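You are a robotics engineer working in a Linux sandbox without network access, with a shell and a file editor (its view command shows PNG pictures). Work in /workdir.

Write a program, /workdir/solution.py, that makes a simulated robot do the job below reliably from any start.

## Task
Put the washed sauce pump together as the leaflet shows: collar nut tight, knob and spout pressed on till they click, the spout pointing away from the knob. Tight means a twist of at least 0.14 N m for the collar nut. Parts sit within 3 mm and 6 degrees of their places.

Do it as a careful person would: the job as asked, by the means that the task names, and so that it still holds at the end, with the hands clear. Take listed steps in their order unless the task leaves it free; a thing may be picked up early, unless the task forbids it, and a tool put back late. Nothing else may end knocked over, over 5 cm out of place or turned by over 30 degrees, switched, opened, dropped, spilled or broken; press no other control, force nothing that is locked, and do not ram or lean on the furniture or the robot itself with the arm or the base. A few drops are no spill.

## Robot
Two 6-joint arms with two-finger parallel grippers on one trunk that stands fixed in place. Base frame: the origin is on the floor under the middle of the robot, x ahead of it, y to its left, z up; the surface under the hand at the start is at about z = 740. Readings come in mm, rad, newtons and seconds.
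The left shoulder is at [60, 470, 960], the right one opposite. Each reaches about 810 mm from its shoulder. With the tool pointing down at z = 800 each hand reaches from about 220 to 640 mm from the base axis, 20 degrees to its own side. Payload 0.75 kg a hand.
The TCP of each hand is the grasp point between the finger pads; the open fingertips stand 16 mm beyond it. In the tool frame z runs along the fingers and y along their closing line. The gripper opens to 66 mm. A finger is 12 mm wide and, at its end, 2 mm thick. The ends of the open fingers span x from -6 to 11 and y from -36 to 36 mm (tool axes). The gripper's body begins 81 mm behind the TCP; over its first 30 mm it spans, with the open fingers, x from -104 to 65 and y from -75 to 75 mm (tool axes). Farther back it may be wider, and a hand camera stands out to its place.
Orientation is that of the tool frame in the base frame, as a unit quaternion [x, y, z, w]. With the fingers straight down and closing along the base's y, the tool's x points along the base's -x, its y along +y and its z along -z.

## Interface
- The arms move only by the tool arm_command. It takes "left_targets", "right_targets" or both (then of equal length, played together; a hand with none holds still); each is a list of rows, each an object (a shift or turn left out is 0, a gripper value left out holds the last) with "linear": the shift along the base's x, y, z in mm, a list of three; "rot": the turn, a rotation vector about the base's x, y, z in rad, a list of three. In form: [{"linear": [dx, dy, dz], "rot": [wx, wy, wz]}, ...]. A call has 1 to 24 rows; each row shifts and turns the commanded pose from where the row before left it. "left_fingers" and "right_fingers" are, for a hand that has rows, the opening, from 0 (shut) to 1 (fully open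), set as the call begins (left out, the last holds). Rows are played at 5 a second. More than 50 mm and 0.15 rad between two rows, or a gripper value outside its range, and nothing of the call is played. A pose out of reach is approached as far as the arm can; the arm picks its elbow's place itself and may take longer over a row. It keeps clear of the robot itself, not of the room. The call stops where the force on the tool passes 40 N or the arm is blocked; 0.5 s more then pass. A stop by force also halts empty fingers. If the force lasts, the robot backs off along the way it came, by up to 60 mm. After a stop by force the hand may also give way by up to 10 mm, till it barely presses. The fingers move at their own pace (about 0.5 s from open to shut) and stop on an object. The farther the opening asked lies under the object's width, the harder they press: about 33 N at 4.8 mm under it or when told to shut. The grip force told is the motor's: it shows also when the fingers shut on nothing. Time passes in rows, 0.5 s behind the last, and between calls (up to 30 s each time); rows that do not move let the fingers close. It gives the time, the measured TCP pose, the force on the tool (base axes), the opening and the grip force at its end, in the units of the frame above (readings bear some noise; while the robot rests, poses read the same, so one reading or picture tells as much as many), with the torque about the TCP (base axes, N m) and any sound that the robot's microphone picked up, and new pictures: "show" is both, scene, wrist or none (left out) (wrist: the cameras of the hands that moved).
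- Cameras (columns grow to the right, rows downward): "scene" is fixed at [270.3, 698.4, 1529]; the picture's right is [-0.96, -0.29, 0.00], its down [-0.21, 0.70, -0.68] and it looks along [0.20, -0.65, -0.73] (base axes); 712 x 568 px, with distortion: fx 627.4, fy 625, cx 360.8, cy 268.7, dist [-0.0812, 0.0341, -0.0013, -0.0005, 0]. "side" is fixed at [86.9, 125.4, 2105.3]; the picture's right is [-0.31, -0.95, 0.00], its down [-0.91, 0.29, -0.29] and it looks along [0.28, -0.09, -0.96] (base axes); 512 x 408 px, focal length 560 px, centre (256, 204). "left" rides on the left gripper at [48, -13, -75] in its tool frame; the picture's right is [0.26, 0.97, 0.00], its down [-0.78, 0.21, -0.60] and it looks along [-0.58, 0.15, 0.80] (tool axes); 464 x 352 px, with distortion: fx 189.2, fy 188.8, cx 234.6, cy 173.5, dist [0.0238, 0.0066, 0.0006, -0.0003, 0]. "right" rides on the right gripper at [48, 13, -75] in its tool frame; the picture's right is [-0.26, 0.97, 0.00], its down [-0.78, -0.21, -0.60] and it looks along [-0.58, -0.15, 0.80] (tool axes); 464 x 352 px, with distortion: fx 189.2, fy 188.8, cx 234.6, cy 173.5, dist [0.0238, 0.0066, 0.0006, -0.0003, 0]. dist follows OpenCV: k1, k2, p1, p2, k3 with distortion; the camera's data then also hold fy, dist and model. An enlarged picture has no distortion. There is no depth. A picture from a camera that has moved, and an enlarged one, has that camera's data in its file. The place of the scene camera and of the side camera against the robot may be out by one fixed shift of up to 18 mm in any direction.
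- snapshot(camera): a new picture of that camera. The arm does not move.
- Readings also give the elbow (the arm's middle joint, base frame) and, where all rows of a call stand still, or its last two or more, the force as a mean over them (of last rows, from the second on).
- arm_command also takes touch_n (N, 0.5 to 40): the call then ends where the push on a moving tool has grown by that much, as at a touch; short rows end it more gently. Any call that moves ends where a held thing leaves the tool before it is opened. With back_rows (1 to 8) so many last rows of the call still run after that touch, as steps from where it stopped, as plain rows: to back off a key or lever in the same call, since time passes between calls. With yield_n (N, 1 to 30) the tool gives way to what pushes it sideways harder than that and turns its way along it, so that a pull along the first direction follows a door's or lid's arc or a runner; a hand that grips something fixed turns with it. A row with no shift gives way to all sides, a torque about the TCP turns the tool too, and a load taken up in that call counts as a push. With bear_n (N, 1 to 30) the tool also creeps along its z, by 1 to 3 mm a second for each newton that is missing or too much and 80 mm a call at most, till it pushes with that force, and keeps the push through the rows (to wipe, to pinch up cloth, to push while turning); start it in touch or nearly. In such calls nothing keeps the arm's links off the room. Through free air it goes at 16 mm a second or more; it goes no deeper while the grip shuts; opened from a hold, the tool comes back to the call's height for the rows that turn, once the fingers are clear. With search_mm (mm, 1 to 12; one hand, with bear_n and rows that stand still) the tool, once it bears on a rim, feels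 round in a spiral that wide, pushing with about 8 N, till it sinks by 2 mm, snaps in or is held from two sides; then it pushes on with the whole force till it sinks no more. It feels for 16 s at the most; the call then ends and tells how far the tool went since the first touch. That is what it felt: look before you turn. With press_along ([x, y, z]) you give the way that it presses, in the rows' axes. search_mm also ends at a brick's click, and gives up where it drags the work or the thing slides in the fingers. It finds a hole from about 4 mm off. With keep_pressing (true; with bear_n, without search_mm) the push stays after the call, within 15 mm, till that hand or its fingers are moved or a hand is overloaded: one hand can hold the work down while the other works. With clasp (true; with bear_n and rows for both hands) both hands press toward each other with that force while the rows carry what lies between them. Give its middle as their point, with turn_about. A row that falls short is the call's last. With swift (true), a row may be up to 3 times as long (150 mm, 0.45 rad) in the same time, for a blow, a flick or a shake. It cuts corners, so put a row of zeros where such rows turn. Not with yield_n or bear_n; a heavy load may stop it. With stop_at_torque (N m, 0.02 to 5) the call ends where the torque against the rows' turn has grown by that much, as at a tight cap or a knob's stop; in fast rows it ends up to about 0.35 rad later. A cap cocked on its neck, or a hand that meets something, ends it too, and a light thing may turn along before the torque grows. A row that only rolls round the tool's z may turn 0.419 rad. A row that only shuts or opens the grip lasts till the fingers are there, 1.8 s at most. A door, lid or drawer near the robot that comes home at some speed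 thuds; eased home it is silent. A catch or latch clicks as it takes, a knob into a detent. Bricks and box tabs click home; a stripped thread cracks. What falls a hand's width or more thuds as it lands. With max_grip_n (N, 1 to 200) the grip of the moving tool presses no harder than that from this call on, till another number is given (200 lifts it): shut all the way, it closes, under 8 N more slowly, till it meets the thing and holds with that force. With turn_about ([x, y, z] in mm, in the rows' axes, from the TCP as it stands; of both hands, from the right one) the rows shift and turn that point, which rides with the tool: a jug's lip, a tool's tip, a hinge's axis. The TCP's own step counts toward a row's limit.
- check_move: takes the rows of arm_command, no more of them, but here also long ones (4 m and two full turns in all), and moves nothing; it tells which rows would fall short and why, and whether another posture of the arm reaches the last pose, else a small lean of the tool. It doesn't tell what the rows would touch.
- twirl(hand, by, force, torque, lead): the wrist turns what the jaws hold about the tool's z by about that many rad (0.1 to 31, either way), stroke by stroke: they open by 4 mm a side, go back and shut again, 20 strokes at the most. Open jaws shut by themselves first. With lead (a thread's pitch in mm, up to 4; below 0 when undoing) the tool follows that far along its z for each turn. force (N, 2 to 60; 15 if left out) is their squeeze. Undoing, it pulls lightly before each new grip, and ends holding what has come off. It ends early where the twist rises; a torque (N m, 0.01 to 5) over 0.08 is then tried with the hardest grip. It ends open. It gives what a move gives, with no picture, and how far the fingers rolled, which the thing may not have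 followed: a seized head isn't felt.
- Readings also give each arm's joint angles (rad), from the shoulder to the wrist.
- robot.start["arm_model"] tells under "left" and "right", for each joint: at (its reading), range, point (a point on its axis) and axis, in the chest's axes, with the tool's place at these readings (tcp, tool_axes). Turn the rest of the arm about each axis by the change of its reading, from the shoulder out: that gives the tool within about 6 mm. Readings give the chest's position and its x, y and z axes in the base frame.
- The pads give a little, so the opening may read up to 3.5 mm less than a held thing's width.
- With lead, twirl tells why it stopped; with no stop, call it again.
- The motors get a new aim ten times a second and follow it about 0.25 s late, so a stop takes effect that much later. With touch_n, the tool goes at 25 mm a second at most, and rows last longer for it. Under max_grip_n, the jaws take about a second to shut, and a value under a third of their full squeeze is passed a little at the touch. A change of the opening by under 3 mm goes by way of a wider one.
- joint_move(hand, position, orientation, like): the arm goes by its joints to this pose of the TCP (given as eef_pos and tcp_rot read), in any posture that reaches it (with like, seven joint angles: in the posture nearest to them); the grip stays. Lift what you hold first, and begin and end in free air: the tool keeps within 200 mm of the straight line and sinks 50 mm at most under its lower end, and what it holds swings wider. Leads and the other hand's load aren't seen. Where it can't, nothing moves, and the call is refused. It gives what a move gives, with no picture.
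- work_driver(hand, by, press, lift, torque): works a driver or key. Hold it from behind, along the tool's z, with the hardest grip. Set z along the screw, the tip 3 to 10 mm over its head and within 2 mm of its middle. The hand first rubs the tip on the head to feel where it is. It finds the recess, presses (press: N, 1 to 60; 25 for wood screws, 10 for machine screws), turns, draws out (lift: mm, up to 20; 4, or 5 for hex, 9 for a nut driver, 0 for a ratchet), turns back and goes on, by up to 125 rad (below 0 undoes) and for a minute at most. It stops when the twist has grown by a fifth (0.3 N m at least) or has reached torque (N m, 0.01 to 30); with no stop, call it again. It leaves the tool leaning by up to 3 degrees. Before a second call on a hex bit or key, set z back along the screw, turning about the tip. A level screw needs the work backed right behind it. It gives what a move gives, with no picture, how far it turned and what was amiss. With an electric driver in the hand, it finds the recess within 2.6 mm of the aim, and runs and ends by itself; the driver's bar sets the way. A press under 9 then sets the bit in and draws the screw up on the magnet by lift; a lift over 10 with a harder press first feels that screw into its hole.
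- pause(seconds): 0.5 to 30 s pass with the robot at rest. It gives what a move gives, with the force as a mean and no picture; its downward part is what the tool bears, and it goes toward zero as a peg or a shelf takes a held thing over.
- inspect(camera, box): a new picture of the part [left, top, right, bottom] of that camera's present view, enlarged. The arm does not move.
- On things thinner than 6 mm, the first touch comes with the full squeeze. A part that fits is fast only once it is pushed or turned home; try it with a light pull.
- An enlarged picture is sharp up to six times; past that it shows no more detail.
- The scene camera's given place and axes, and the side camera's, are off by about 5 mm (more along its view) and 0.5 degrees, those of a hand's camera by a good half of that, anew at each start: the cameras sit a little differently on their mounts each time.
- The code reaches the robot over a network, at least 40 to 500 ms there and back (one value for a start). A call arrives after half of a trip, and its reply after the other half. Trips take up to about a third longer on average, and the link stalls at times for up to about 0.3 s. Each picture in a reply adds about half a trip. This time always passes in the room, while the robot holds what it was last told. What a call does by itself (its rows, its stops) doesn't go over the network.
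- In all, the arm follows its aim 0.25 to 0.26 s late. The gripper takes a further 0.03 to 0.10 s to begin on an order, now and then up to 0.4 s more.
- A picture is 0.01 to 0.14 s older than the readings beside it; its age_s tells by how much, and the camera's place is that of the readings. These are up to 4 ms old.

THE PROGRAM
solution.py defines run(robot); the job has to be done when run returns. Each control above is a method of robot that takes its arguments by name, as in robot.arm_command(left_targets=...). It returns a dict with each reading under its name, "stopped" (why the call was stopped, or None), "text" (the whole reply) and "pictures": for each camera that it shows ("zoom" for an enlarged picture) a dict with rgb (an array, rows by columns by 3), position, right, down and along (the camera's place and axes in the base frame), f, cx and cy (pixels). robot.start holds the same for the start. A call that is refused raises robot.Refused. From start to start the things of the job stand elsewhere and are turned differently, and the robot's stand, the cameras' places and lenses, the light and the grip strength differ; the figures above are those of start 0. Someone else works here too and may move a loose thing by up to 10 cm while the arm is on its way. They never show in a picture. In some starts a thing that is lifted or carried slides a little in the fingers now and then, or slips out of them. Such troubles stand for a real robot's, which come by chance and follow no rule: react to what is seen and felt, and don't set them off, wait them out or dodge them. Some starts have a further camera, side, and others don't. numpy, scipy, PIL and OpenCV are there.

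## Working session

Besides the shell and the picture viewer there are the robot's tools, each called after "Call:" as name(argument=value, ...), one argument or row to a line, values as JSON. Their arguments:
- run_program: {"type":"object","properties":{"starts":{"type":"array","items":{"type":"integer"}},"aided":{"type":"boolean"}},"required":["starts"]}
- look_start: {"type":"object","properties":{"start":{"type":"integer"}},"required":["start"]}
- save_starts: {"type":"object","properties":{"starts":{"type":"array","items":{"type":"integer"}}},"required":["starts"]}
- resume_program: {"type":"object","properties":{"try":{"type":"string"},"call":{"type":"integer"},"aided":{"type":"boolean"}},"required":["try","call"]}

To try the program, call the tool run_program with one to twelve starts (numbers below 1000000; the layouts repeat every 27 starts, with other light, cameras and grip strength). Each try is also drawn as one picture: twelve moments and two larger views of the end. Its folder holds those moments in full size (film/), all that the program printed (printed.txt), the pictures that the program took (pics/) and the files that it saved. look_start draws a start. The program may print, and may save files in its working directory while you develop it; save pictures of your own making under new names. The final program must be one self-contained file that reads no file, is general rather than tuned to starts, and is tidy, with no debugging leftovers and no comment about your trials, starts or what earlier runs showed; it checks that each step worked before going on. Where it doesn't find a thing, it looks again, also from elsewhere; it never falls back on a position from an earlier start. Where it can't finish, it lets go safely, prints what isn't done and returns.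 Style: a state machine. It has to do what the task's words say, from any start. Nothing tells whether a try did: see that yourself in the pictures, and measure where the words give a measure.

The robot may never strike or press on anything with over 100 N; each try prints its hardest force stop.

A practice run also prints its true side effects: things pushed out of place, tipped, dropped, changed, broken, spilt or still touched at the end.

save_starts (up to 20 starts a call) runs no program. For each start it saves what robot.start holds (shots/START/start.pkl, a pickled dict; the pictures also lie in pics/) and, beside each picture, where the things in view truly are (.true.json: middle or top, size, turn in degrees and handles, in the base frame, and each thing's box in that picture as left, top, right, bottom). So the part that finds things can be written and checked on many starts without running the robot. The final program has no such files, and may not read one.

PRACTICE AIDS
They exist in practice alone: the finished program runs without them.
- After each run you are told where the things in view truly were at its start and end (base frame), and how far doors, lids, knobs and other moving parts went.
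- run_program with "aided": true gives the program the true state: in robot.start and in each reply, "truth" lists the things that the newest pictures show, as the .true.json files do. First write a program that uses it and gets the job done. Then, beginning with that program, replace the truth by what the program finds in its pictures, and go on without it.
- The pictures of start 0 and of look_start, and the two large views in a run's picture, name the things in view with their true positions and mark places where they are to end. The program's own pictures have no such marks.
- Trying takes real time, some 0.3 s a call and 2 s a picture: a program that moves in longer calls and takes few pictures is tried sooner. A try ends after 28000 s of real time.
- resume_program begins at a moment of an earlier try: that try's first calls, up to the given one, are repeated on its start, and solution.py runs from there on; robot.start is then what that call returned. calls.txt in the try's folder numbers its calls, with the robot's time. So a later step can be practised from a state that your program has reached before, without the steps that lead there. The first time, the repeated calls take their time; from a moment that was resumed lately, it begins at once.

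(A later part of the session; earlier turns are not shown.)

```bash
cd /workdir && cat src/i_hand.py
```

```text
# ---------------------------------------------------------------- what an arm does by sight

AROUND = np.r_[np.eye(3), -np.eye(3)]


class Worker(Arm):
    """An arm that looks through the camera on its hand."""

    def __init__(self, robot, name, eye):
        super().__init__(robot, name)
        self.camera, self.scene, self.held, self.held_width = Camera(robot, name, self.eye), None, None, 0
        self.mate = self.post = None
        homes = [np.array([a, -0.9, 2.25, 0, 1.5, 0]) for a in (0.5, 0, -0.6, -1.2)]
        self.home, self.parked, self.knows_fingers = min(homes, key=lambda q: self.hides(q, eye)), False, False

    def hides(self, q, eye):
        """The share of the table that the arm hides from an eye."""
        shoulder, elbow, wrist, tool = (self.links.frames(q)[i][:3, 3] - eye for i in (1, 2, 3, 6))
        line = np.vstack([np.linspace(a, b, 7) for a, b in ((shoulder, elbow), (elbow, wrist), (wrist, tool))])
        ways = unit(grid(np.linspace(280, 710, 10), np.linspace(-420, 400, 16), [BOARD_TOP]) - eye)
        return (norm(np.cross(ways[:, None], line)) < [48] * 16 + [75, 85, 70, 45, 30]).any(1).mean()

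    def gaps(self, points):
        """How far points are from this hand and its forearm."""
        elbow, wrist = (T[:3, 3] for T in self.links.frames(self.q)[2:4])
        forearm = norm(points[:, None] - np.linspace(elbow, wrist, 8)).min(1) - 45
        return np.min([forearm] + [part.distance(points) for part in (self.hand, *self.fingers)], 0)

    def park(self):
        self.post = None
        if not self.parked:
            if self.scene:
                self.follow(way_between(self.scene, self, self.home))
            self.jump(self.home)
        self.parked = True

    def travel(self, H, opening=None):
        """Takes the hand to a pose and sees where it is; first to a place above, while that is in much doubt."""
        self.parked, self.post, q = False, None, self.links.joints(H)
        if np.trace(self.links.pose_doubt(q)[:3, :3]) > 12 ** 2:
            self.follow(way_between(self.scene, self, q + (0, -0.3, 0.2, 0, 0.1, 0)), opening=opening)
            self.orient()
        self.follow(way_between(self.scene, self, self.links.joints(H)), opening=opening)
        return self.orient()

    @property
    def screens(self):
        return self.fingers + self.scene.things + ([] if self.mate.parked else [self.mate.hand, *self.mate.fingers])

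    def look_at(self, *things, points=(), border=12):
        points = np.vstack([apply(t.T, t.shape.touch) for t in things] + list(points))
        return (self.post or self.camera).close_up((points[:, None] + border * AROUND).reshape(-1, 3), self.screens)

    def find_fingers(self, view):
        """Learns how the camera sits on the hand."""
        poses = hunt([view], self.fingers, self.eye, scatter(1500, 7, 0), 2)
        self.knows_fingers = best_fit([view], self.fingers, self.eye, poses, spread(3, 0.3), (5, 4, 3, 3)) > 0.5

    def orient(self):
        """Takes a wide picture and learns from it where the hand is."""
        view, board = self.camera.whole(self.screens), self.scene.board
        if not self.knows_fingers and not self.held:
            self.find_fingers(view)
        marks = [thing for thing in self.scene.things if thing not in (self.held, self.mate.held)]
        doubt, expected = self.links.pose_doubt(self.q), self.hand.T
        mm, degrees = np.sqrt(np.diag(doubt)).reshape(2, 3) / [[1], [DEG]]
        tries, cell = (8000, 6) if norm(degrees) > 3 else (1200, 3)
        steps = scatter(tries, np.minimum(2 * mm, 8), 2.7 * degrees)
        poses = [expected] + hunt([view], marks, self.hand, steps, cell, cell - 1)
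        if best_fit([view], marks, self.hand, poses, inv(doubt), (2 * cell, cell + 1, 4, 3)) < 0.3:
            self.hand.T = expected
            return view
        loose = {thing: thing.T for thing in marks if thing is not board and not thing.parent}
        free = {self.hand: inv(doubt), **{thing: spread((2.5, 2.5, 1), (1, 1, 1.5)) for thing in loose}}
        left = fit([view], marks, free, (5, 4, 3, 3), 250)[:6, :6]
        self.links.learn(self.q, self.hand.T, left)
        for thing, T in loose.items():
            thing.T = T
        return view

    def overview(self, target, height):
        """A sharp view of the table round a target, from as nearly above it as the arm allows."""
        toward, choices = unit((self.links.shoulder - target) * (0.5, 1, 0)), []
        for slant in 0.3, 0.55, 0.8, 1.1:
            cost, H = vantage(self.scene, self, target + height * (Z + slant * toward), target, 50)
            choices.append((cost + 12 * slant, H))
        self.travel(min(choices, key=lambda choice: choice[0])[1], 66)
        fingers = [Thing(finger.shape, finger.T, margin=finger.margin) for finger in self.fingers]
        view = self.camera.mosaic(target + 0.75 * height * ALL_ROUND[:, :3, 0], 0.9, fingers)
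        view.eye = Thing(None, view.eye.T)
        return view

    @property
    def holds(self):
        return self.held is not None and self.width > 0.3 * self.held_width

    @property
    def pads(self):
        return self.hand.T @ shift((3, 0, 9))

    def see_held(self, view, much=1.0):
        """Fits the held part, which may have slid and turned between the fingers."""
        part, share = self.held, 1
        slips = [((6, 0.3, 6), (0.7, 22, 0.7))] + [((1.5, 0.6, 1.5), (9, 4, 9))] * (part.shape in (BODY, SPOUT))

        def follow(mm, degrees, tries=500):
            return track([view], [part], part, self.pads, mm, degrees, tries), part.T

        if view.plain(part)[0] is view:
            share, T = follow(np.array([2, 0.6, 2]) * much, np.array([1.5, 5, 1.5]) * much)
        if share < 0.68:
            results = [(share + 0.065, T)]
            for slip in slips:
                part.T = T
                follow(*slip, 7000)
                results.append(follow((1.5, 0.6, 1.5), 2.5, 1000))
            share, part.T = max(results, key=lambda r: r[0])
        if share < 0.35 or not self.holds:
            raise Trouble(f"the {part.name} is not in the fingers as it should be")

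    def see_pump(self, view, much=1.0):
        """Fits the jar with all that is in it, or else a watching eye to it. Gives False if it isn't where it was."""
        jar, pump = self.scene.jar, self.scene.pump
        if sum(elbow_room(line.pixels()[0]) @ line.border for line in outlines([view], pump, 250)) < 15:
            return True
        mover = view.eye if view.eye.rides(jar) else jar
        was, top, results = mover.T, jar.T @ shift(JAR_RIM * Z), []
        level = turn(np.clip(swing(jar.T[:3, 2], Z), -0.005, 0.005) * (mover is jar), top[:3, 3])
        for wide in 1, 3:
            mover.T = level @ was
            mm, degrees = np.array([(2.5 * wide, 2.5 * wide, 1.5 * wide), (0.4, 0.4, 1.5 * wide)]) * much
            results.append((track([view], pump, mover, top, mm, degrees, 500 * wide ** 2) - 0.03 * wide, mover.T))
            if results[-1][0] > 0.57:
                break
        share, mover.T = max(results, key=lambda r: r[0])
        if share < 0.37:
            mover.T = was
            return False
        fit([view], pump, {mover: spread_at(mover.T, top, 1, 0.2), **self.scene.rattle()}, (5, 4, 3, 3), 300)
        return True

    def go_to_pump(self, H, opening):
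        """Takes the hand to a pose near the pump, and finds the pump from there."""
        view = self.travel(H, opening)
        if not self.see_pump(view) and not self.scene.find_pump([view]):
            raise Trouble("the pump is not where it was")

    def watch(self, target):
        """Takes up a post beside the pump. From there on, the camera's place is reckoned from the pump."""
        if not self.post:
            self.go_to_pump(lookout(self.scene, self, self.mate, target), 66)
            self.post = Camera(self.robot, self.name, Thing(None, inv(self.scene.jar.T) @ self.eye.T, self.scene.jar))
            self.view_of_pump(*self.scene.pump)

    def view_of_pump(self, *things, **window):
        """A close view of some of the pump, which is fitted to it."""
        view = self.look_at(*things, **window)
        if not self.see_pump(view, 0.6):
            self.post = None
            raise Trouble("the pump is not where it was")
        return view

    def gauge(self, thing, point, doubt):
        """Sees from both hands where the held part is against a point of the pump."""
        part, jar, things = self.held, self.scene.jar, self.scene.pump + [self.held]
        frame, near = shift(apply(thing.T, point)), apply(thing.T, point + 35 * AROUND)
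        views = [self.look_at(part, points=near), self.mate.view_of_pump(part, points=near, border=8)]
        self.see_held(views[0], 0.4)
        track(views, things, jar, frame, doubt, np.array([0.15, 0.15, 0.4]) * doubt, int(700 * doubt))
        free = {jar: spread_at(jar.T, frame, 1.5, (0.3, 0.3, 1)), views[1].eye: spread_at(views[1].eye.T, frame, 0.5, 0.1),
                part: spread_at(part.T, self.pads, (1.5, 0.7, 1.5), (1.5, 4, 1.5)), **self.scene.rattle()}
        fit(views, things, free, (7, 5, 4, 3), 300)

    def take_hold(self, part, pick):
        """Goes in from nearby and shuts the fingers on the part."""
        grasp = pick.twin @ pick.grasp
        back, opening = -8 * (part.T @ grasp)[:3, 2], best_opening(self.scene, part, part.T @ grasp, pick.width)
        if abs(opening - self.width) > 2:
            self.grip(opening)
        self.settle(backed(part.T @ grasp, NEAR), back, 2.5, 3.5)
        if part.rides(self.scene.jar):
            self.view_of_pump(part, border=30)
        elif track([self.look_at(part)], [part], part, shift(apply(part.T @ grasp, 8 * Z)), 1.5, 1) < 0.35:
            raise Trouble(f"the {part.name} is no longer in front of the hand")
        self.settle(part.T @ grasp, back, 1.6, 1.6)
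        self.grip(0, part.squeeze)
        if not max(pick.width - 6, 0.5) < self.width < pick.width + 4:
            raise Trouble(f"the fingers shut to {self.width:.0f} mm on the {part.name}")

    def grab(self, part, pick):
        """Takes hold of the part and lifts it."""
        self.take_hold(part, pick)
        grasp = pick.twin @ pick.grasp
        off = step_to(pose(), inv(self.hand.T) @ part.T @ grasp) * (1, 0, 1, 0, 1, 0 if part.shape is LID else 1)
        part.parent, part.local = self.hand, nudge(pose(), off) @ inv(pick.grasp if part.shape is BALL else grasp)
        self.held, self.held_width, self.exerts = part, self.width, np.r_[part.weight * Z, 0, 0, 0]
        self.glide(shift(45 * Z) @ self.hand.T)
        self.see_held(self.look_at(part))

    def line_up(self, place, stage, twin):
        """Brings the held part over its place by sight."""
        part = self.held
        for attempt in range(7):
            self.settle(place.pose(stage) @ twin @ inv(part.local), 8 * Z, 0.9 * part.slack, 2.5)
            self.gauge(*place.stages[stage][:2], 1.2)
            miss = step_to(part.T @ inv(twin), place.pose(stage))
            if norm(miss[:2]) < part.slack + 0.15 * attempt and norm(miss[3:]) < (2 + 0.4 * attempt) * DEG:
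                return
            if norm(miss[3:]) > 12 * DEG:
                break
        raise Trouble(f"the {part.name} can't be lined up")

    def lower(self, place, twin):
        """Takes the held part down to where it is let go. Where it catches on a rim, it is stirred till it slips over."""
        part, self.clicked = self.held, False
        goal = place.pose(-1) @ twin @ inv(part.local)
        rim = (place.pose(-2) - place.pose(-1))[2, 3] - 6

        def height():
            return (self.hand.T - goal)[2, 3]

        def stir(radii, heights):
            ways = about(2, np.arange(len(radii)))[:, :3, 0]
            self.glide(*[shift(r * way + z * Z) @ goal for r, way, z in zip(radii, ways, heights)], pace=6, free=False)

        def work_down(to):
            for radius in 2.5, 3.5, 5:
                if height() > to:
                    stir(radius * np.sin(np.linspace(0, np.pi, 22)), height() - np.linspace(-2, 7, 22))
            if height() > to:
                raise Trouble(f"the {part.name} doesn't go in")

        if rim > 8:
            stir(part.stir * np.r_[0, 0, 0, 0.3, 0.6, [1] * 6, 0.5, 0], rim - np.minimum(np.arange(13) - 1, 8))
            work_down(rim - 3)
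        self.exerts = np.zeros(6)
        self.glide(goal, pace=4, free=False)
        work_down(place.play)

    def drag(self, way):
        """Pulls what the fingers hold so far along the table, aiming beyond by as much as the arm gives."""
        goal, beyond = shift(way) @ self.hand.T, np.zeros(3)
        for _ in range(3):
            self.glide(shift(beyond) @ goal, pace=6, free=False)
            beyond = np.clip(beyond + (goal - self.hand.T)[:3, 3] * (1, 1, 0), -28, 28)
        self.glide(self.hand.T, free=False)

    def press(self):
        """Presses the held part down ever harder till it clicks. The fingers may be in the way: then they hold higher."""

        def push(force):
            self.exerts[2] = -force
            self.glide(shift((self.hand.T - H)[2, 3] * Z) @ H, free=False)

        for most in 24, 36, 45:
            H = self.hand.T
            with contextlib.suppress(Trouble):
                while not self.clicked and -self.exerts[2] < most and norm(self.force) < 34:
                    push(4 - self.exerts[2])
            push(-self.exerts[2] / 3)
            push(0)
            if self.clicked:
                return
            T = self.held.T
            self.grip(self.width + 8)
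            self.settle(shift(2.5 * Z) @ H, 6 * Z, 1.5, 1)
            self.grip(0)
            self.held.T = T
        raise Trouble(f"the {self.held.name} doesn't click")

    def swing(self, axis, grasp, first, last, **options):
        """Takes the hand round the z axis of a pose, from one angle to another."""
        angles = np.linspace(first, last, int(abs(last - first) / 0.13) + 2)[1:]
        self.glide(*(axis @ about(2, angles) @ grasp), pace=45, **options)

    def let_go(self, base=None):
        part, self.held, self.exerts = self.held, None, np.zeros(6)
        self.grip(best_opening(self.scene, part, self.hand.T, self.width + 1.5))
        if part:
            part.attach(base)

    def back_off(self):
        self.glide(backed(self.hand.T, NEAR), backed(self.hand.T, FAR), pace=15)

    def look_into(self, mouth):
        """A close view from above of the mouth of a tube."""
        if norm((self.eye.T[:3, 3] - mouth)[:2]) > 15:
            self.go_to_pump(vantage(self.scene, self, mouth + 130 * Z, mouth)[1], 40)
        view = self.look_at(points=[mouth], border=45)
        self.see_pump(view, 0.6)
        return view
```

```bash
cd /workdir && cat src/h_plan.py src/f_parts.py
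```

```text
# ---------------------------------------------------------------- choosing hands, grasps and ways

HOPELESS, REGRASP = 150, 3.5
Pick = collections.namedtuple("Pick", "cost arm twin grasp width")


def strain(q):
    """The cost of a posture: a straight elbow, a straight or folded wrist, a joint near its end."""
    room = np.minimum(q - LOWEST, HIGHEST - q) / (0.4, 0.1, 0.5, 0.4, 0.1, 0.4)
    cost = (barrier(q[..., 2], 1.0, 0.5) + barrier(q[..., 4], 0.5, 0.22) + barrier(q[..., 4], 1.55, 1.9)
            + barrier(room.min(-1), 1, 0.3))
    return cost + (cost / 5) ** 5


def pitch(H):
    """How far the fingers lean from straight down; above 0, the hand's camera is underneath."""
    return np.arctan2(-H[..., 2, 0], -H[..., 2, 2])


def tightness(gaps):
    return barrier(gaps.min(-1), 6, 0.5) + 0.02 * (ramp(gaps, 20, 0) ** 2).sum(-1)


def crowding(scene, part, H, opening):
    """The cost of what the open hand comes near on its way to these poses, and of what blocks its camera or its jaws."""
    middles, radii = hand_balls(opening)
    points = np.concatenate([apply(backed(H, mm), middles) for mm in (0, NEAR, FAR)], 1)
    sight = apply(backed(H, NEAR), np.linspace((48, 0, -75), (6, 0, NEAR), 16))
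    jaws = apply(H, grid([3], np.outer((1, -1), opening / 2 - np.arange(1, 5)).ravel(), [9]))
    return (tightness(scene.gaps(points, part) - np.tile(radii, 3)) + 0.04 * scene.unknown(points).sum(1)
            + 2 * ramp(scene.gaps(sight, part).min(1), 8, 3) + HOPELESS * (scene.gaps(jaws, part).min(1) < 0))


def best_opening(scene, part, H, width):
    """How far to open the fingers round a part: wide, unless there is little room."""
    return width + min((SPARE, 12, 16), key=lambda spare: crowding(scene, part, H[None], width + spare)[0] - spare / 4)


def hold_costs(scene, part, T, rise, arms, grasps, widths, rough=False):
    """For each arm, grasp and twin, the cost of taking or leaving the part at T. Roughly, only the board is near."""
    H = T @ part.twins @ grasps[:, None]
    cost, low = np.full((len(arms), *H.shape[:2]), np.inf), np.full(H.shape[:2], np.inf)
    for width in set(widths):
        (middles, radii), some = hand_balls(width + SPARE), (H[..., 2, 2] < 0.2) & (widths == width)[:, None]
        heights = H[some][:, 2, :3] @ middles.T + H[some][:, 2, 3:] - radii
        low[some] = barrier(heights.min(1) - (BOARD_TOP if rough else TABLE - 6), 6, 0.5)
    fits = low < HOPELESS
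    for arm, own in zip(arms, cost):
        q = np.array([arm.links.joints(P) for P in (H[fits], backed(H[fits], FAR), shift(rise * Z) @ H[fits])])
        own[fits] = strain(q).max(0) + barrier(np.ptp(q, axis=0).max(-1), 0.6, 1.3) + 1 + H[fits][:, 2, 2]
        own[fits] += part.weight * ramp(abs(q[0, :, 5]), 1.5, 2.6)
    for width in set(widths) if not rough else ():
        some = (cost.min(0) < HOPELESS) & (widths == width)[:, None]
        low[some] = crowding(scene, part, H[some], width + SPARE)
    lever = dot(np.cross(apply(T, part.shape.middle) - H[..., :3, 3], Z), H[..., :3, 1])
    return cost + low + (lever * part.weight / 60) ** 2


def tumble(part, T, to, arms, grasps):
    """For each arm and grasp, the cost of a roll of the wrist that tips a heavy part over between two poses."""
    if not part.weight:
        return 0
    q = np.array([[arm.links.joints(end @ grasps) for end in (T, to)] for arm in arms])
    return 2.5 * part.weight * ramp(np.ptp(q[..., 3] + q[..., 5], axis=1), 3.6, 4.4)


def best_stroke(scene, arms, nut, T):
    """The arm, its first grasp and the angle for the easiest long stroke that turns a nut at T clockwise."""
    cost, strokes = hold_costs(scene, nut, T, 10, arms, nut.grasps, nut.widths), []
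    q = np.array([arm.links.joints((T @ nut.twins @ nut.grasps[:, None]).reshape(-1, 4, 4)) for arm in arms])
    q = q.reshape(*cost.shape, 6)
    cost = cost + barrier(abs(q - np.roll(q, 1, 2)).max(-1), 0.5, 0.9)
    for n in range(2, 10):
        total = np.max([np.roll(cost, k, 2) for k in range(n + 1)], 0) + 16 / n
        a, k, j = np.unravel_index(total.argmin(), total.shape)
        strokes.append((total.min(), arms[a], nut.twins[j] @ nut.grasps[k], n * 15 * DEG))
    return min(strokes, key=lambda stroke: stroke[0])[1:]


def vantage(scene, arm, eye, target, off_fingers=22):
    """The cost and the easiest pose of the hand, near its present one, with its camera at eye and the target in view."""
    H = shift(eye) @ EVERY_WAY @ shift(-arm.eye.local[:3, 3])
    x, y, z = (unit(target - eye) @ H[:, :3, :3]).T
    H = H[(abs(np.arctan2(x, z) + off_fingers * DEG) < 20 * DEG) & (abs(y + 0.1 * arm.side) < 0.17)]
    q, (middles, radii) = arm.links.joints(H), hand_balls(arm.width)
    cost = strain(q) + barrier((scene.gaps(apply(H, middles)) - radii).min(1), 15, 5) + norm(q - arm.q)
    return cost.min(), H[cost.argmin()]


def lookout(scene, arm, worker, target):
    """The best pose for a hand to watch from the side what the other one does at a target."""
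    own, posts = worker.eye.T[:3, 3] - target, []
    points = apply(worker.held.T, thinned(worker.held.shape.touch, 60)) - 20 * Z if worker.held else target[None]
    for way in about(2, heading(arm.links.shoulder - target) + np.arange(-45, 46, 15) * DEG)[:, :3, 0]:
        eye = target + 280 * way + 70 * Z
        cost, H = vantage(scene, arm, eye, target)
        hidden = np.any([part.shape.hides(apply(inv(part.T), points), apply(inv(part.T), eye), 1)
                         for part in (worker.hand, *worker.fingers)], 0).mean()
        gap = worker.gaps(apply(H, hand_balls(66)[0])).min()
        posts.append((cost + 6 * hidden + 6 * (way @ unit(own)) ** 2 + barrier(gap, 110, 60), H))
    return min(posts, key=lambda post: post[0])[1]


class Place:
    """Where a part can be let go, or so many mm of play short of it, turned so on its base.

    It gets there by stages, each of them a thing, a point on it, and the part's height above that point.
    In some places it has to be pressed home, in some it sinks by itself.
    """

    def __init__(self, base, stages, turned=pose(), play=6.5, pressed=False, sinks=0):
        self.base, self.stages, self.turned, self.play, self.pressed, self.sinks = base, stages, turned, play, pressed, sinks

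    def point(self, stage):
        return apply(self.stages[stage][0].T, self.stages[stage][1])

    def pose(self, stage):
        return pose(self.base.T[:3, :3], self.point(stage) + self.stages[stage][2] * Z) @ self.turned


def free_places(scene, arms, part):
    """Places on the board with room round them, as near to both arms as may be."""
    spots = grid(np.arange(-90, 91, 15), np.arange(-255, 256, 15), [0])
    points = apply(scene.board.T, spots)
    around = points[:, None] + np.vstack([r * ALL_ROUND[:, :3, 0] for r in np.linspace(0, part.shape.radius + 45, 9)])
    taken = (scene.gaps(around + 7 * Z, part) < 6) @ np.repeat(np.linspace(1, 0.1, 9), 24)
    far = np.max([norm(points - arm.links.shoulder) for arm in arms], 0)
    chosen = []
    for spot in spots[np.argsort(taken + far / 25)]:
        if len(chosen) < 6 and all(norm(spot - other) > 55 for other in chosen):
            chosen.append(spot)
    places = [Place(scene.board, [(scene.board, spot, 12), (scene.board, spot, 0)], turned)
              for spot in chosen for stand in part.stands[:part.steady] for turned in part.yawed(stand, 8)]
    body = np.vstack([part.shape.touch, thinned(part.shape.skin, 900)])
    return [place for place in places if scene.gaps(apply(place.pose(-1), body) + 3 * Z, part).min() > 2]


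class Route:
    """The cheapest way for a part to its goal: in one go, or set down and taken anew on the way."""

    def __init__(self, scene, arms, part, goal, perches):
        self.scene, self.arms, self.part, self.goal = scene, arms, part, goal
        self.last, self.costs, self.rest, self.detour = self.costs_at(goal), {}, {goal: 0}, np.inf
        start = hold_costs(scene, part, part.T, 45, arms, part.grasps, part.widths).min(-1)
        if (start + self.straight(part.T)).min() > REGRASP + 3:
            rough = free_places(scene, arms, part) + perches
            self.costs = {place: [self.costs_at(place, True), self.straight(place.pose(-1))] for place in rough}
            for _ in range(25):
                self.solve()
                doubtful = set(self.stops(start)) & set(rough)
                if not doubtful:
                    break
                for place in doubtful:
                    self.costs[place][0] = self.costs_at(place)
                    rough.remove(place)
            self.rest.update({place: self.rest[place] + 2 for place in rough})

    def costs_at(self, place, rough=False):
        return self.place_costs(place, self.arms, self.part.grasps, self.part.widths, rough).min(-1) + 0.7 * rough

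    def place_costs(self, place, arms, grasps, widths, rough=False):
        T = place.pose(-1)
        cost = hold_costs(self.scene, self.part, T, (place.pose(0) - T)[2, 3] + 25, arms, grasps, widths, rough)
        if place.pressed:
            cost += (norm(apply(grasps, 10 * Z[None])[..., :2]) / 6) ** 2
        if place.base is not self.scene.board:
            H = place.pose(0) @ self.part.twins @ grasps[:, None]
            x, z = (dot(place.point(0) - H[..., :3, 3], H[..., :3, axis]) for axis in (0, 2))
            liked = -25 if self.part.shape is BALL else 30
            cost += 2 * ramp((x - 48) / (z + 75), -0.15, 0.1) + np.minimum((pitch(H) / DEG - liked) ** 2 / 1600, 1.2)
        return cost

    def straight(self, T):
        """For each arm and grasp, what is left to pay if the part goes from T straight to its goal."""
        return self.last + self.part.costs + tumble(self.part, T, self.goal.pose(-1), self.arms, self.part.grasps)

    def solve(self):
        """Works out what is left to pay from each place on, and in each grasp if the part is set down first."""
        self.detour = np.inf
        for _ in range(3):
            for place, (cost, straight) in self.costs.items():
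                self.rest[place] = REGRASP + (cost + np.minimum(straight, self.detour)).min()
                self.detour = np.minimum(self.detour, cost + self.rest[place] + self.part.costs)

    def stops(self, cost):
        """The places on the cheapest way on from a pick with these costs."""
        places, straight = [], self.straight(self.part.T)
        while (cost + self.detour).min() < (cost + straight).min() and len(places) < 4:
            best = (cost + self.detour).argmin()
            places.append(min(self.costs, key=lambda place: self.costs[place][0].flat[best] + self.rest[place]))
            cost, straight = self.costs[places[-1]]
        return places

    def first(self, near=None):
        """The next pick. An arm that is near already goes first, turned as it is."""
        part = self.part
        cost = hold_costs(self.scene, part, part.T, 45, self.arms, part.grasps, part.widths)
        cost += np.minimum(self.straight(part.T), self.detour)[..., None]
        if near:
            H = part.T @ part.twins @ part.grasps[:, None]
            turned = np.arccos(np.clip(((H * near.hand.T)[..., :3, :3].sum((-1, -2)) - 1) / 2, -1, 1))
            cost += (2 + 0.2 * cost.min()) * np.array([ramp(turned + (arm is not near), 0, 0.6) for arm in self.arms])
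        a, k, j = np.unravel_index(cost.argmin(), cost.shape)
        return Pick(cost.min(), self.arms[a], part.twins[j], part.grasps[k], part.widths[k])

    def next_place(self, arm, aside=False):
        """The place and the twin for the part as this arm now holds it: on its way, or else aside on the board."""
        grasp, width = inv(self.part.local)[None], np.array([arm.width])
        costs = {place: rest + self.place_costs(place, [arm], grasp, width)[0, 0] + aside * HOPELESS
                 + np.sum(tumble(self.part, self.part.T, place.pose(-1), [arm], grasp)) for place, rest in self.rest.items()}
        if min(cost.min() for cost in costs.values()) > 25:
            costs.update({place: 15 + self.place_costs(place, [arm], grasp, width)[0, 0]
                          for place in free_places(self.scene, self.arms, self.part)})
        place = min(costs, key=lambda place: costs[place].min())
        if costs[place].min() > 10 * HOPELESS:
            raise Trouble(f"the {self.part.name} can't be put anywhere as it is held")
        return place, self.part.twins[costs[place].argmin()]


def access(scene, arms, steps, parts, way=(0, 0, 0)):
    """The cost of taking each of these parts once the steps before its own are done, with the jar moved by so much."""
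    costs, saved = {}, {part: (part.parent, part.local) for part in scene.parts}
    scene.jar.T = shift(way) @ scene.jar.T
    for part, place, seat in steps:
        if part in parts:
            cost = hold_costs(scene, part, part.T, 45, arms, part.grasps, part.widths).min((0, 2)) + part.costs
            costs[part] = 60 * np.tanh(cost.min() / 60)
        part.parent, part.local = place.base, seat
    for part in scene.parts:
        part.parent, part.local = saved[part]
    return costs


def best_tug(scene, arms, steps):
    """What to hold, how, and which way to pull, to get the jar away from parts behind it. None if it may stay."""
    jar, handle = scene.jar, scene.lid if scene.lid.seated else scene.jar
    loose = [part for part in scene.parts if part.local is not None and not part.rides(jar)]
    now = access(scene, arms, steps, [part for part in loose if jar.distance(part.middle) < 220])
    blocked = [part for part in now if now[part] > 7 and jar.distance(part.middle) < 120]
    walls = apply(jar.T, thinned(JAR.skin[JAR.skin[:, 2] < 40], 900))
    walls[:, 2] = np.maximum(walls[:, 2], BOARD_TOP + 8)
    best, tug = 25 if scene.lid.seated else 3, None

    def room(way):
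        on_board = (BOARD.high - abs(apply(inv(scene.board.T), walls + way)))[:, :2].min()
        return min([on_board + 20] + [thing.distance(walls + way).min() for thing in (scene.board, *loose)])

    def gain(parts, way):
        return sum(now[part] - cost for part, cost in access(scene, arms, steps, parts, way).items())

    for side in (-Y, X, -X) if blocked else ():
        leading = handle.grasps[:, :3, 3] @ side > 35
        grasps, widths = handle.grasps[leading], handle.widths[leading]
        for way in np.outer(np.arange(15, 136, 15), jar.T[:3, :3] @ side * (1, 1, 0)):
            if not leading.any() or room(way) < min(7, room(0) - 1):
                break
            cost = np.max([hold_costs(scene, handle, shift(k * way) @ handle.T, 0, arms, grasps, widths) for k in (0, 1)], 0)
            cost = cost[..., 0] + handle.costs[leading]
            (a, k), trouble = np.unravel_index(cost.argmin(), cost.shape), cost.min() / 2 + norm(way) / 40
            if gain(blocked, way) - trouble > best and (worth := gain(now, way) - trouble) > best:
                best, tug = worth, (handle, Pick(cost.min(), arms[a], pose(), grasps[k], widths[k]), way)
    return tug


def way_between(scene, arm, goal):
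    """A joint path to a posture that keeps the hand, and what it holds, well above everything."""
    middles, radii = hand_balls(arm.width)
    if arm.held:
        middles = np.vstack([middles, apply(arm.held.local, thinned(arm.held.shape.touch, 60))])
        radii = np.r_[radii, np.full(len(middles) - len(radii), 5)]
    up, ways = np.array([0, -1, 0.15, 0, 0, 0]), []
    for first, last in itertools.product((0, 0.12, 0.28, 0.5), repeat=2):
        corners = [arm.q, arm.q + first * up, goal + last * up, goal]
        path = [np.linspace(a, b, int(norm((b - a) * (14, 14, 10, 7, 7, 7)) + 0.99) + 1)[1:]
                for a, b in zip(corners, corners[1:])]
        path = np.clip(np.vstack([*path, goal]), LOWEST, HIGHEST)
        points = apply(arm.links.true_pose(np.vstack([path, (path[1:] + path[:-1]) / 2])), middles)
        risk = barrier((scene.gaps(points, arm.held) - radii).min(1), 40, 8) + scene.unknown(points).max(1)
        ways.append((first + last + risk.sum(), path))
    return min(ways, key=lambda way: way[0])[1]
# ---------------------------------------------------------------- the parts and how they can be held

ALL_ROUND = round_z(24)
EITHER_END = np.vstack([ALL_ROUND, ALL_ROUND @ about(0, np.pi)])
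PITCHES = about(1, np.arange(48) * 7.5 * DEG)
EVERY_WAY = (ALL_ROUND[:, None] @ PITCHES).reshape(-1, 4, 4)
SPARE, NEAR, FAR = 9, 22, 60


def barrier(value, easy, limit):
    """A cost that is nothing while the value is easy, 4 at its limit and steep beyond."""
    x = np.square(np.maximum((easy - value) / (easy - limit), 0))
    return x + 3 * x * x * x


def hand_balls(opening):
    """Middles and radii of balls that fill the hand, the more amply the farther they are from the fingertips."""
    balls = np.vstack([(FINGER_BALLS + (0, opening / 2, 0, 0)) * (1, side, 1, 1) for side in (1, -1)] + [PALM_BALLS])
    return balls[:, :3], balls[:, 3] + 0.05 * (16 - balls[:, 2])


def backed(H, mm):
    """Hand poses drawn back along the fingers, and after a while upward too."""
    beyond = max(mm - NEAR, 0)
    return shift(0.6 * beyond * Z) @ H @ shift((0.5 * beyond - mm) * Z)


def hold(at, width, depth, ways=PITCHES, cost=0.0):
    """Grasps, turned in all these ways, that have a point of a part so deep past the TCP."""
    return [(grasp, width, cost) for grasp in shift(at) @ ways @ shift((-3, 0, -depth))]


class Part(Thing):
    """A loose thing.

    rests: the ways in which it lies on something flat (rotation vectors, degrees); the first few are steady.
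    twins: the turns round its middle that leave it as it was. alike: those that leave it looking much the same.
    """

    def __init__(self, name, shape, rests, holds=(), twins=None, alike=(), steady=1, squeeze=200, weight=0,
                 slack=1.0, stir=2.0):
        super().__init__(shape, margin=1.5 if shape.envelope else 0.5)
        self.name, self.squeeze, self.weight, self.steady, self.slack = name, squeeze, weight, steady, slack
        self.stir, self.seated, self.not_at = stir, False, []
        self.twins = round_z(1) if twins is None else shift(shape.middle) @ twins @ shift(-shape.middle)
        self.alike = [turn(way * DEG, shape.middle) for way in alike]
        self.stands = [shift(np.r_[-apply(R, shape.middle)[:2], -apply(R, shape.touch)[:, 2].min()]) @ R
                       for R in map(turn, np.array(rests) * DEG)]
        self.rests = np.vstack([self.yawed(T, 36 if shape.radius > 30 else 12) for T in self.stands])
        if holds:
            grasps, widths, costs = map(np.array, zip(*holds))
            for width in set(widths):
                middles, radii = hand_balls(width + SPARE)
                for mm in 0, 15:
                    some = (widths == width) & (costs < 8)
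                    gaps = shape.distance(apply(backed(grasps[some], mm), middles)) - radii
                    costs[some] += barrier(gaps.min(1), 3.5, 0.5)
            self.grasps, self.widths, self.costs = grasps[costs < 8], widths[costs < 8], costs[costs < 8]

    def lose(self):
        """Forgets where the part is, and doubts that place from now on."""
        self.not_at.append(self.middle)
        self.parent = self.local = None

    def yawed(self, stand, n):
        return round_z(1 if len(self.twins) > 1 and abs(stand[2, 2]) > 0.99 else n) @ stand


def make_parts():
    up, lying, over = 0 * X, 90 * X, 180 * X
    across, along = (np.vstack(round_z(4)[k::2, None] @ PITCHES) for k in (1, 0))
    coarse = EVERY_WAY[::2]
    tabs = hold((-74, 0, 23), 4, 8, across) + hold((74, 0, 23), 4, 8, across)
    walls = [grasp for at, ways in ((-72.2 * X, across), (72.2 * X, across), (-47.2 * Y, along))
             for grasp in hold(at + (JAR_RIM - 8) * Z, 5.5, 6, ways)]
    tubes = [grasp for x, width in ((BARREL_X, 32), (OUTLET_X, 23)) for z, ways in ((102, EVERY_WAY), (65, coarse), (35, coarse))
             for grasp in hold((x, 0, z), width, 8, ways)]
    pipes = hold(28 * Z, 24, 10, EVERY_WAY) + hold(8 * Z, 16, 10, coarse, 1) + hold(44 * Z, 12, 11, coarse, 2)
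    pipes += hold((30, 0, 60), 12, 11.5, about(1, np.pi / 2) @ coarse, 1)
    rod = hold(72 * Z, 10, 6) + hold(68 * Z, 10, 12, cost=0.5) + hold(30 * Z, 10, 11) + hold(7 * Z, 25, 9)
    rims = hold(8 * Z, 22, 12) + hold(11 * Z, 22, 12, cost=1.5)
    rims += [grasp for roll in about(0, np.array([-16, 16]) * DEG) for grasp in hold(8 * Z, 23, 13, roll @ PITCHES, 4)]
    return [Part("jar", JAR, [up], walls),
            Part("lid", LID, [up], tabs, alike=[180 * Z], weight=1.5, stir=0),
            Part("pump body", BODY, [up, 91 * X, -91 * X], tubes, alike=[180 * Z], steady=3, weight=2.5),
            Part("collar nut", NUT, [up, lying, over], hold(16 * Z, 45, 6) + hold(21 * Z, 45, 10, cost=1), ALL_ROUND, [over]),
            Part("knob", KNOB, [up, lying, over], hold(11.5 * Z, 36, 9) + hold(11.5 * Z, 36, 13, cost=1), ALL_ROUND, [over],
                 stir=1),
            Part("spout", SPOUT, [103 * X, -103 * X, 31 * Y], pipes, steady=2),
            Part("plunger", PLUNGER, [up, 96 * X], rod, ALL_ROUND, steady=2),
            Part("spring", SPRING, [up, lying], hold(33 * Z, 24, 8), EITHER_END, np.outer(range(60, 360, 60), Z),
                 squeeze=20),
            *[Part("ring", RING, [up, lying], rims, EITHER_END, squeeze=24, stir=0.5) for _ in range(2)],
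            *[Part("ball", BALL, [up], hold(0 * Z, 14, 10, round_z(1)) + hold(0 * Z, 14, 13, round_z(1), 1.5), EVERY_WAY,
                   squeeze=14, slack=2.0) for _ in range(2)]]
```

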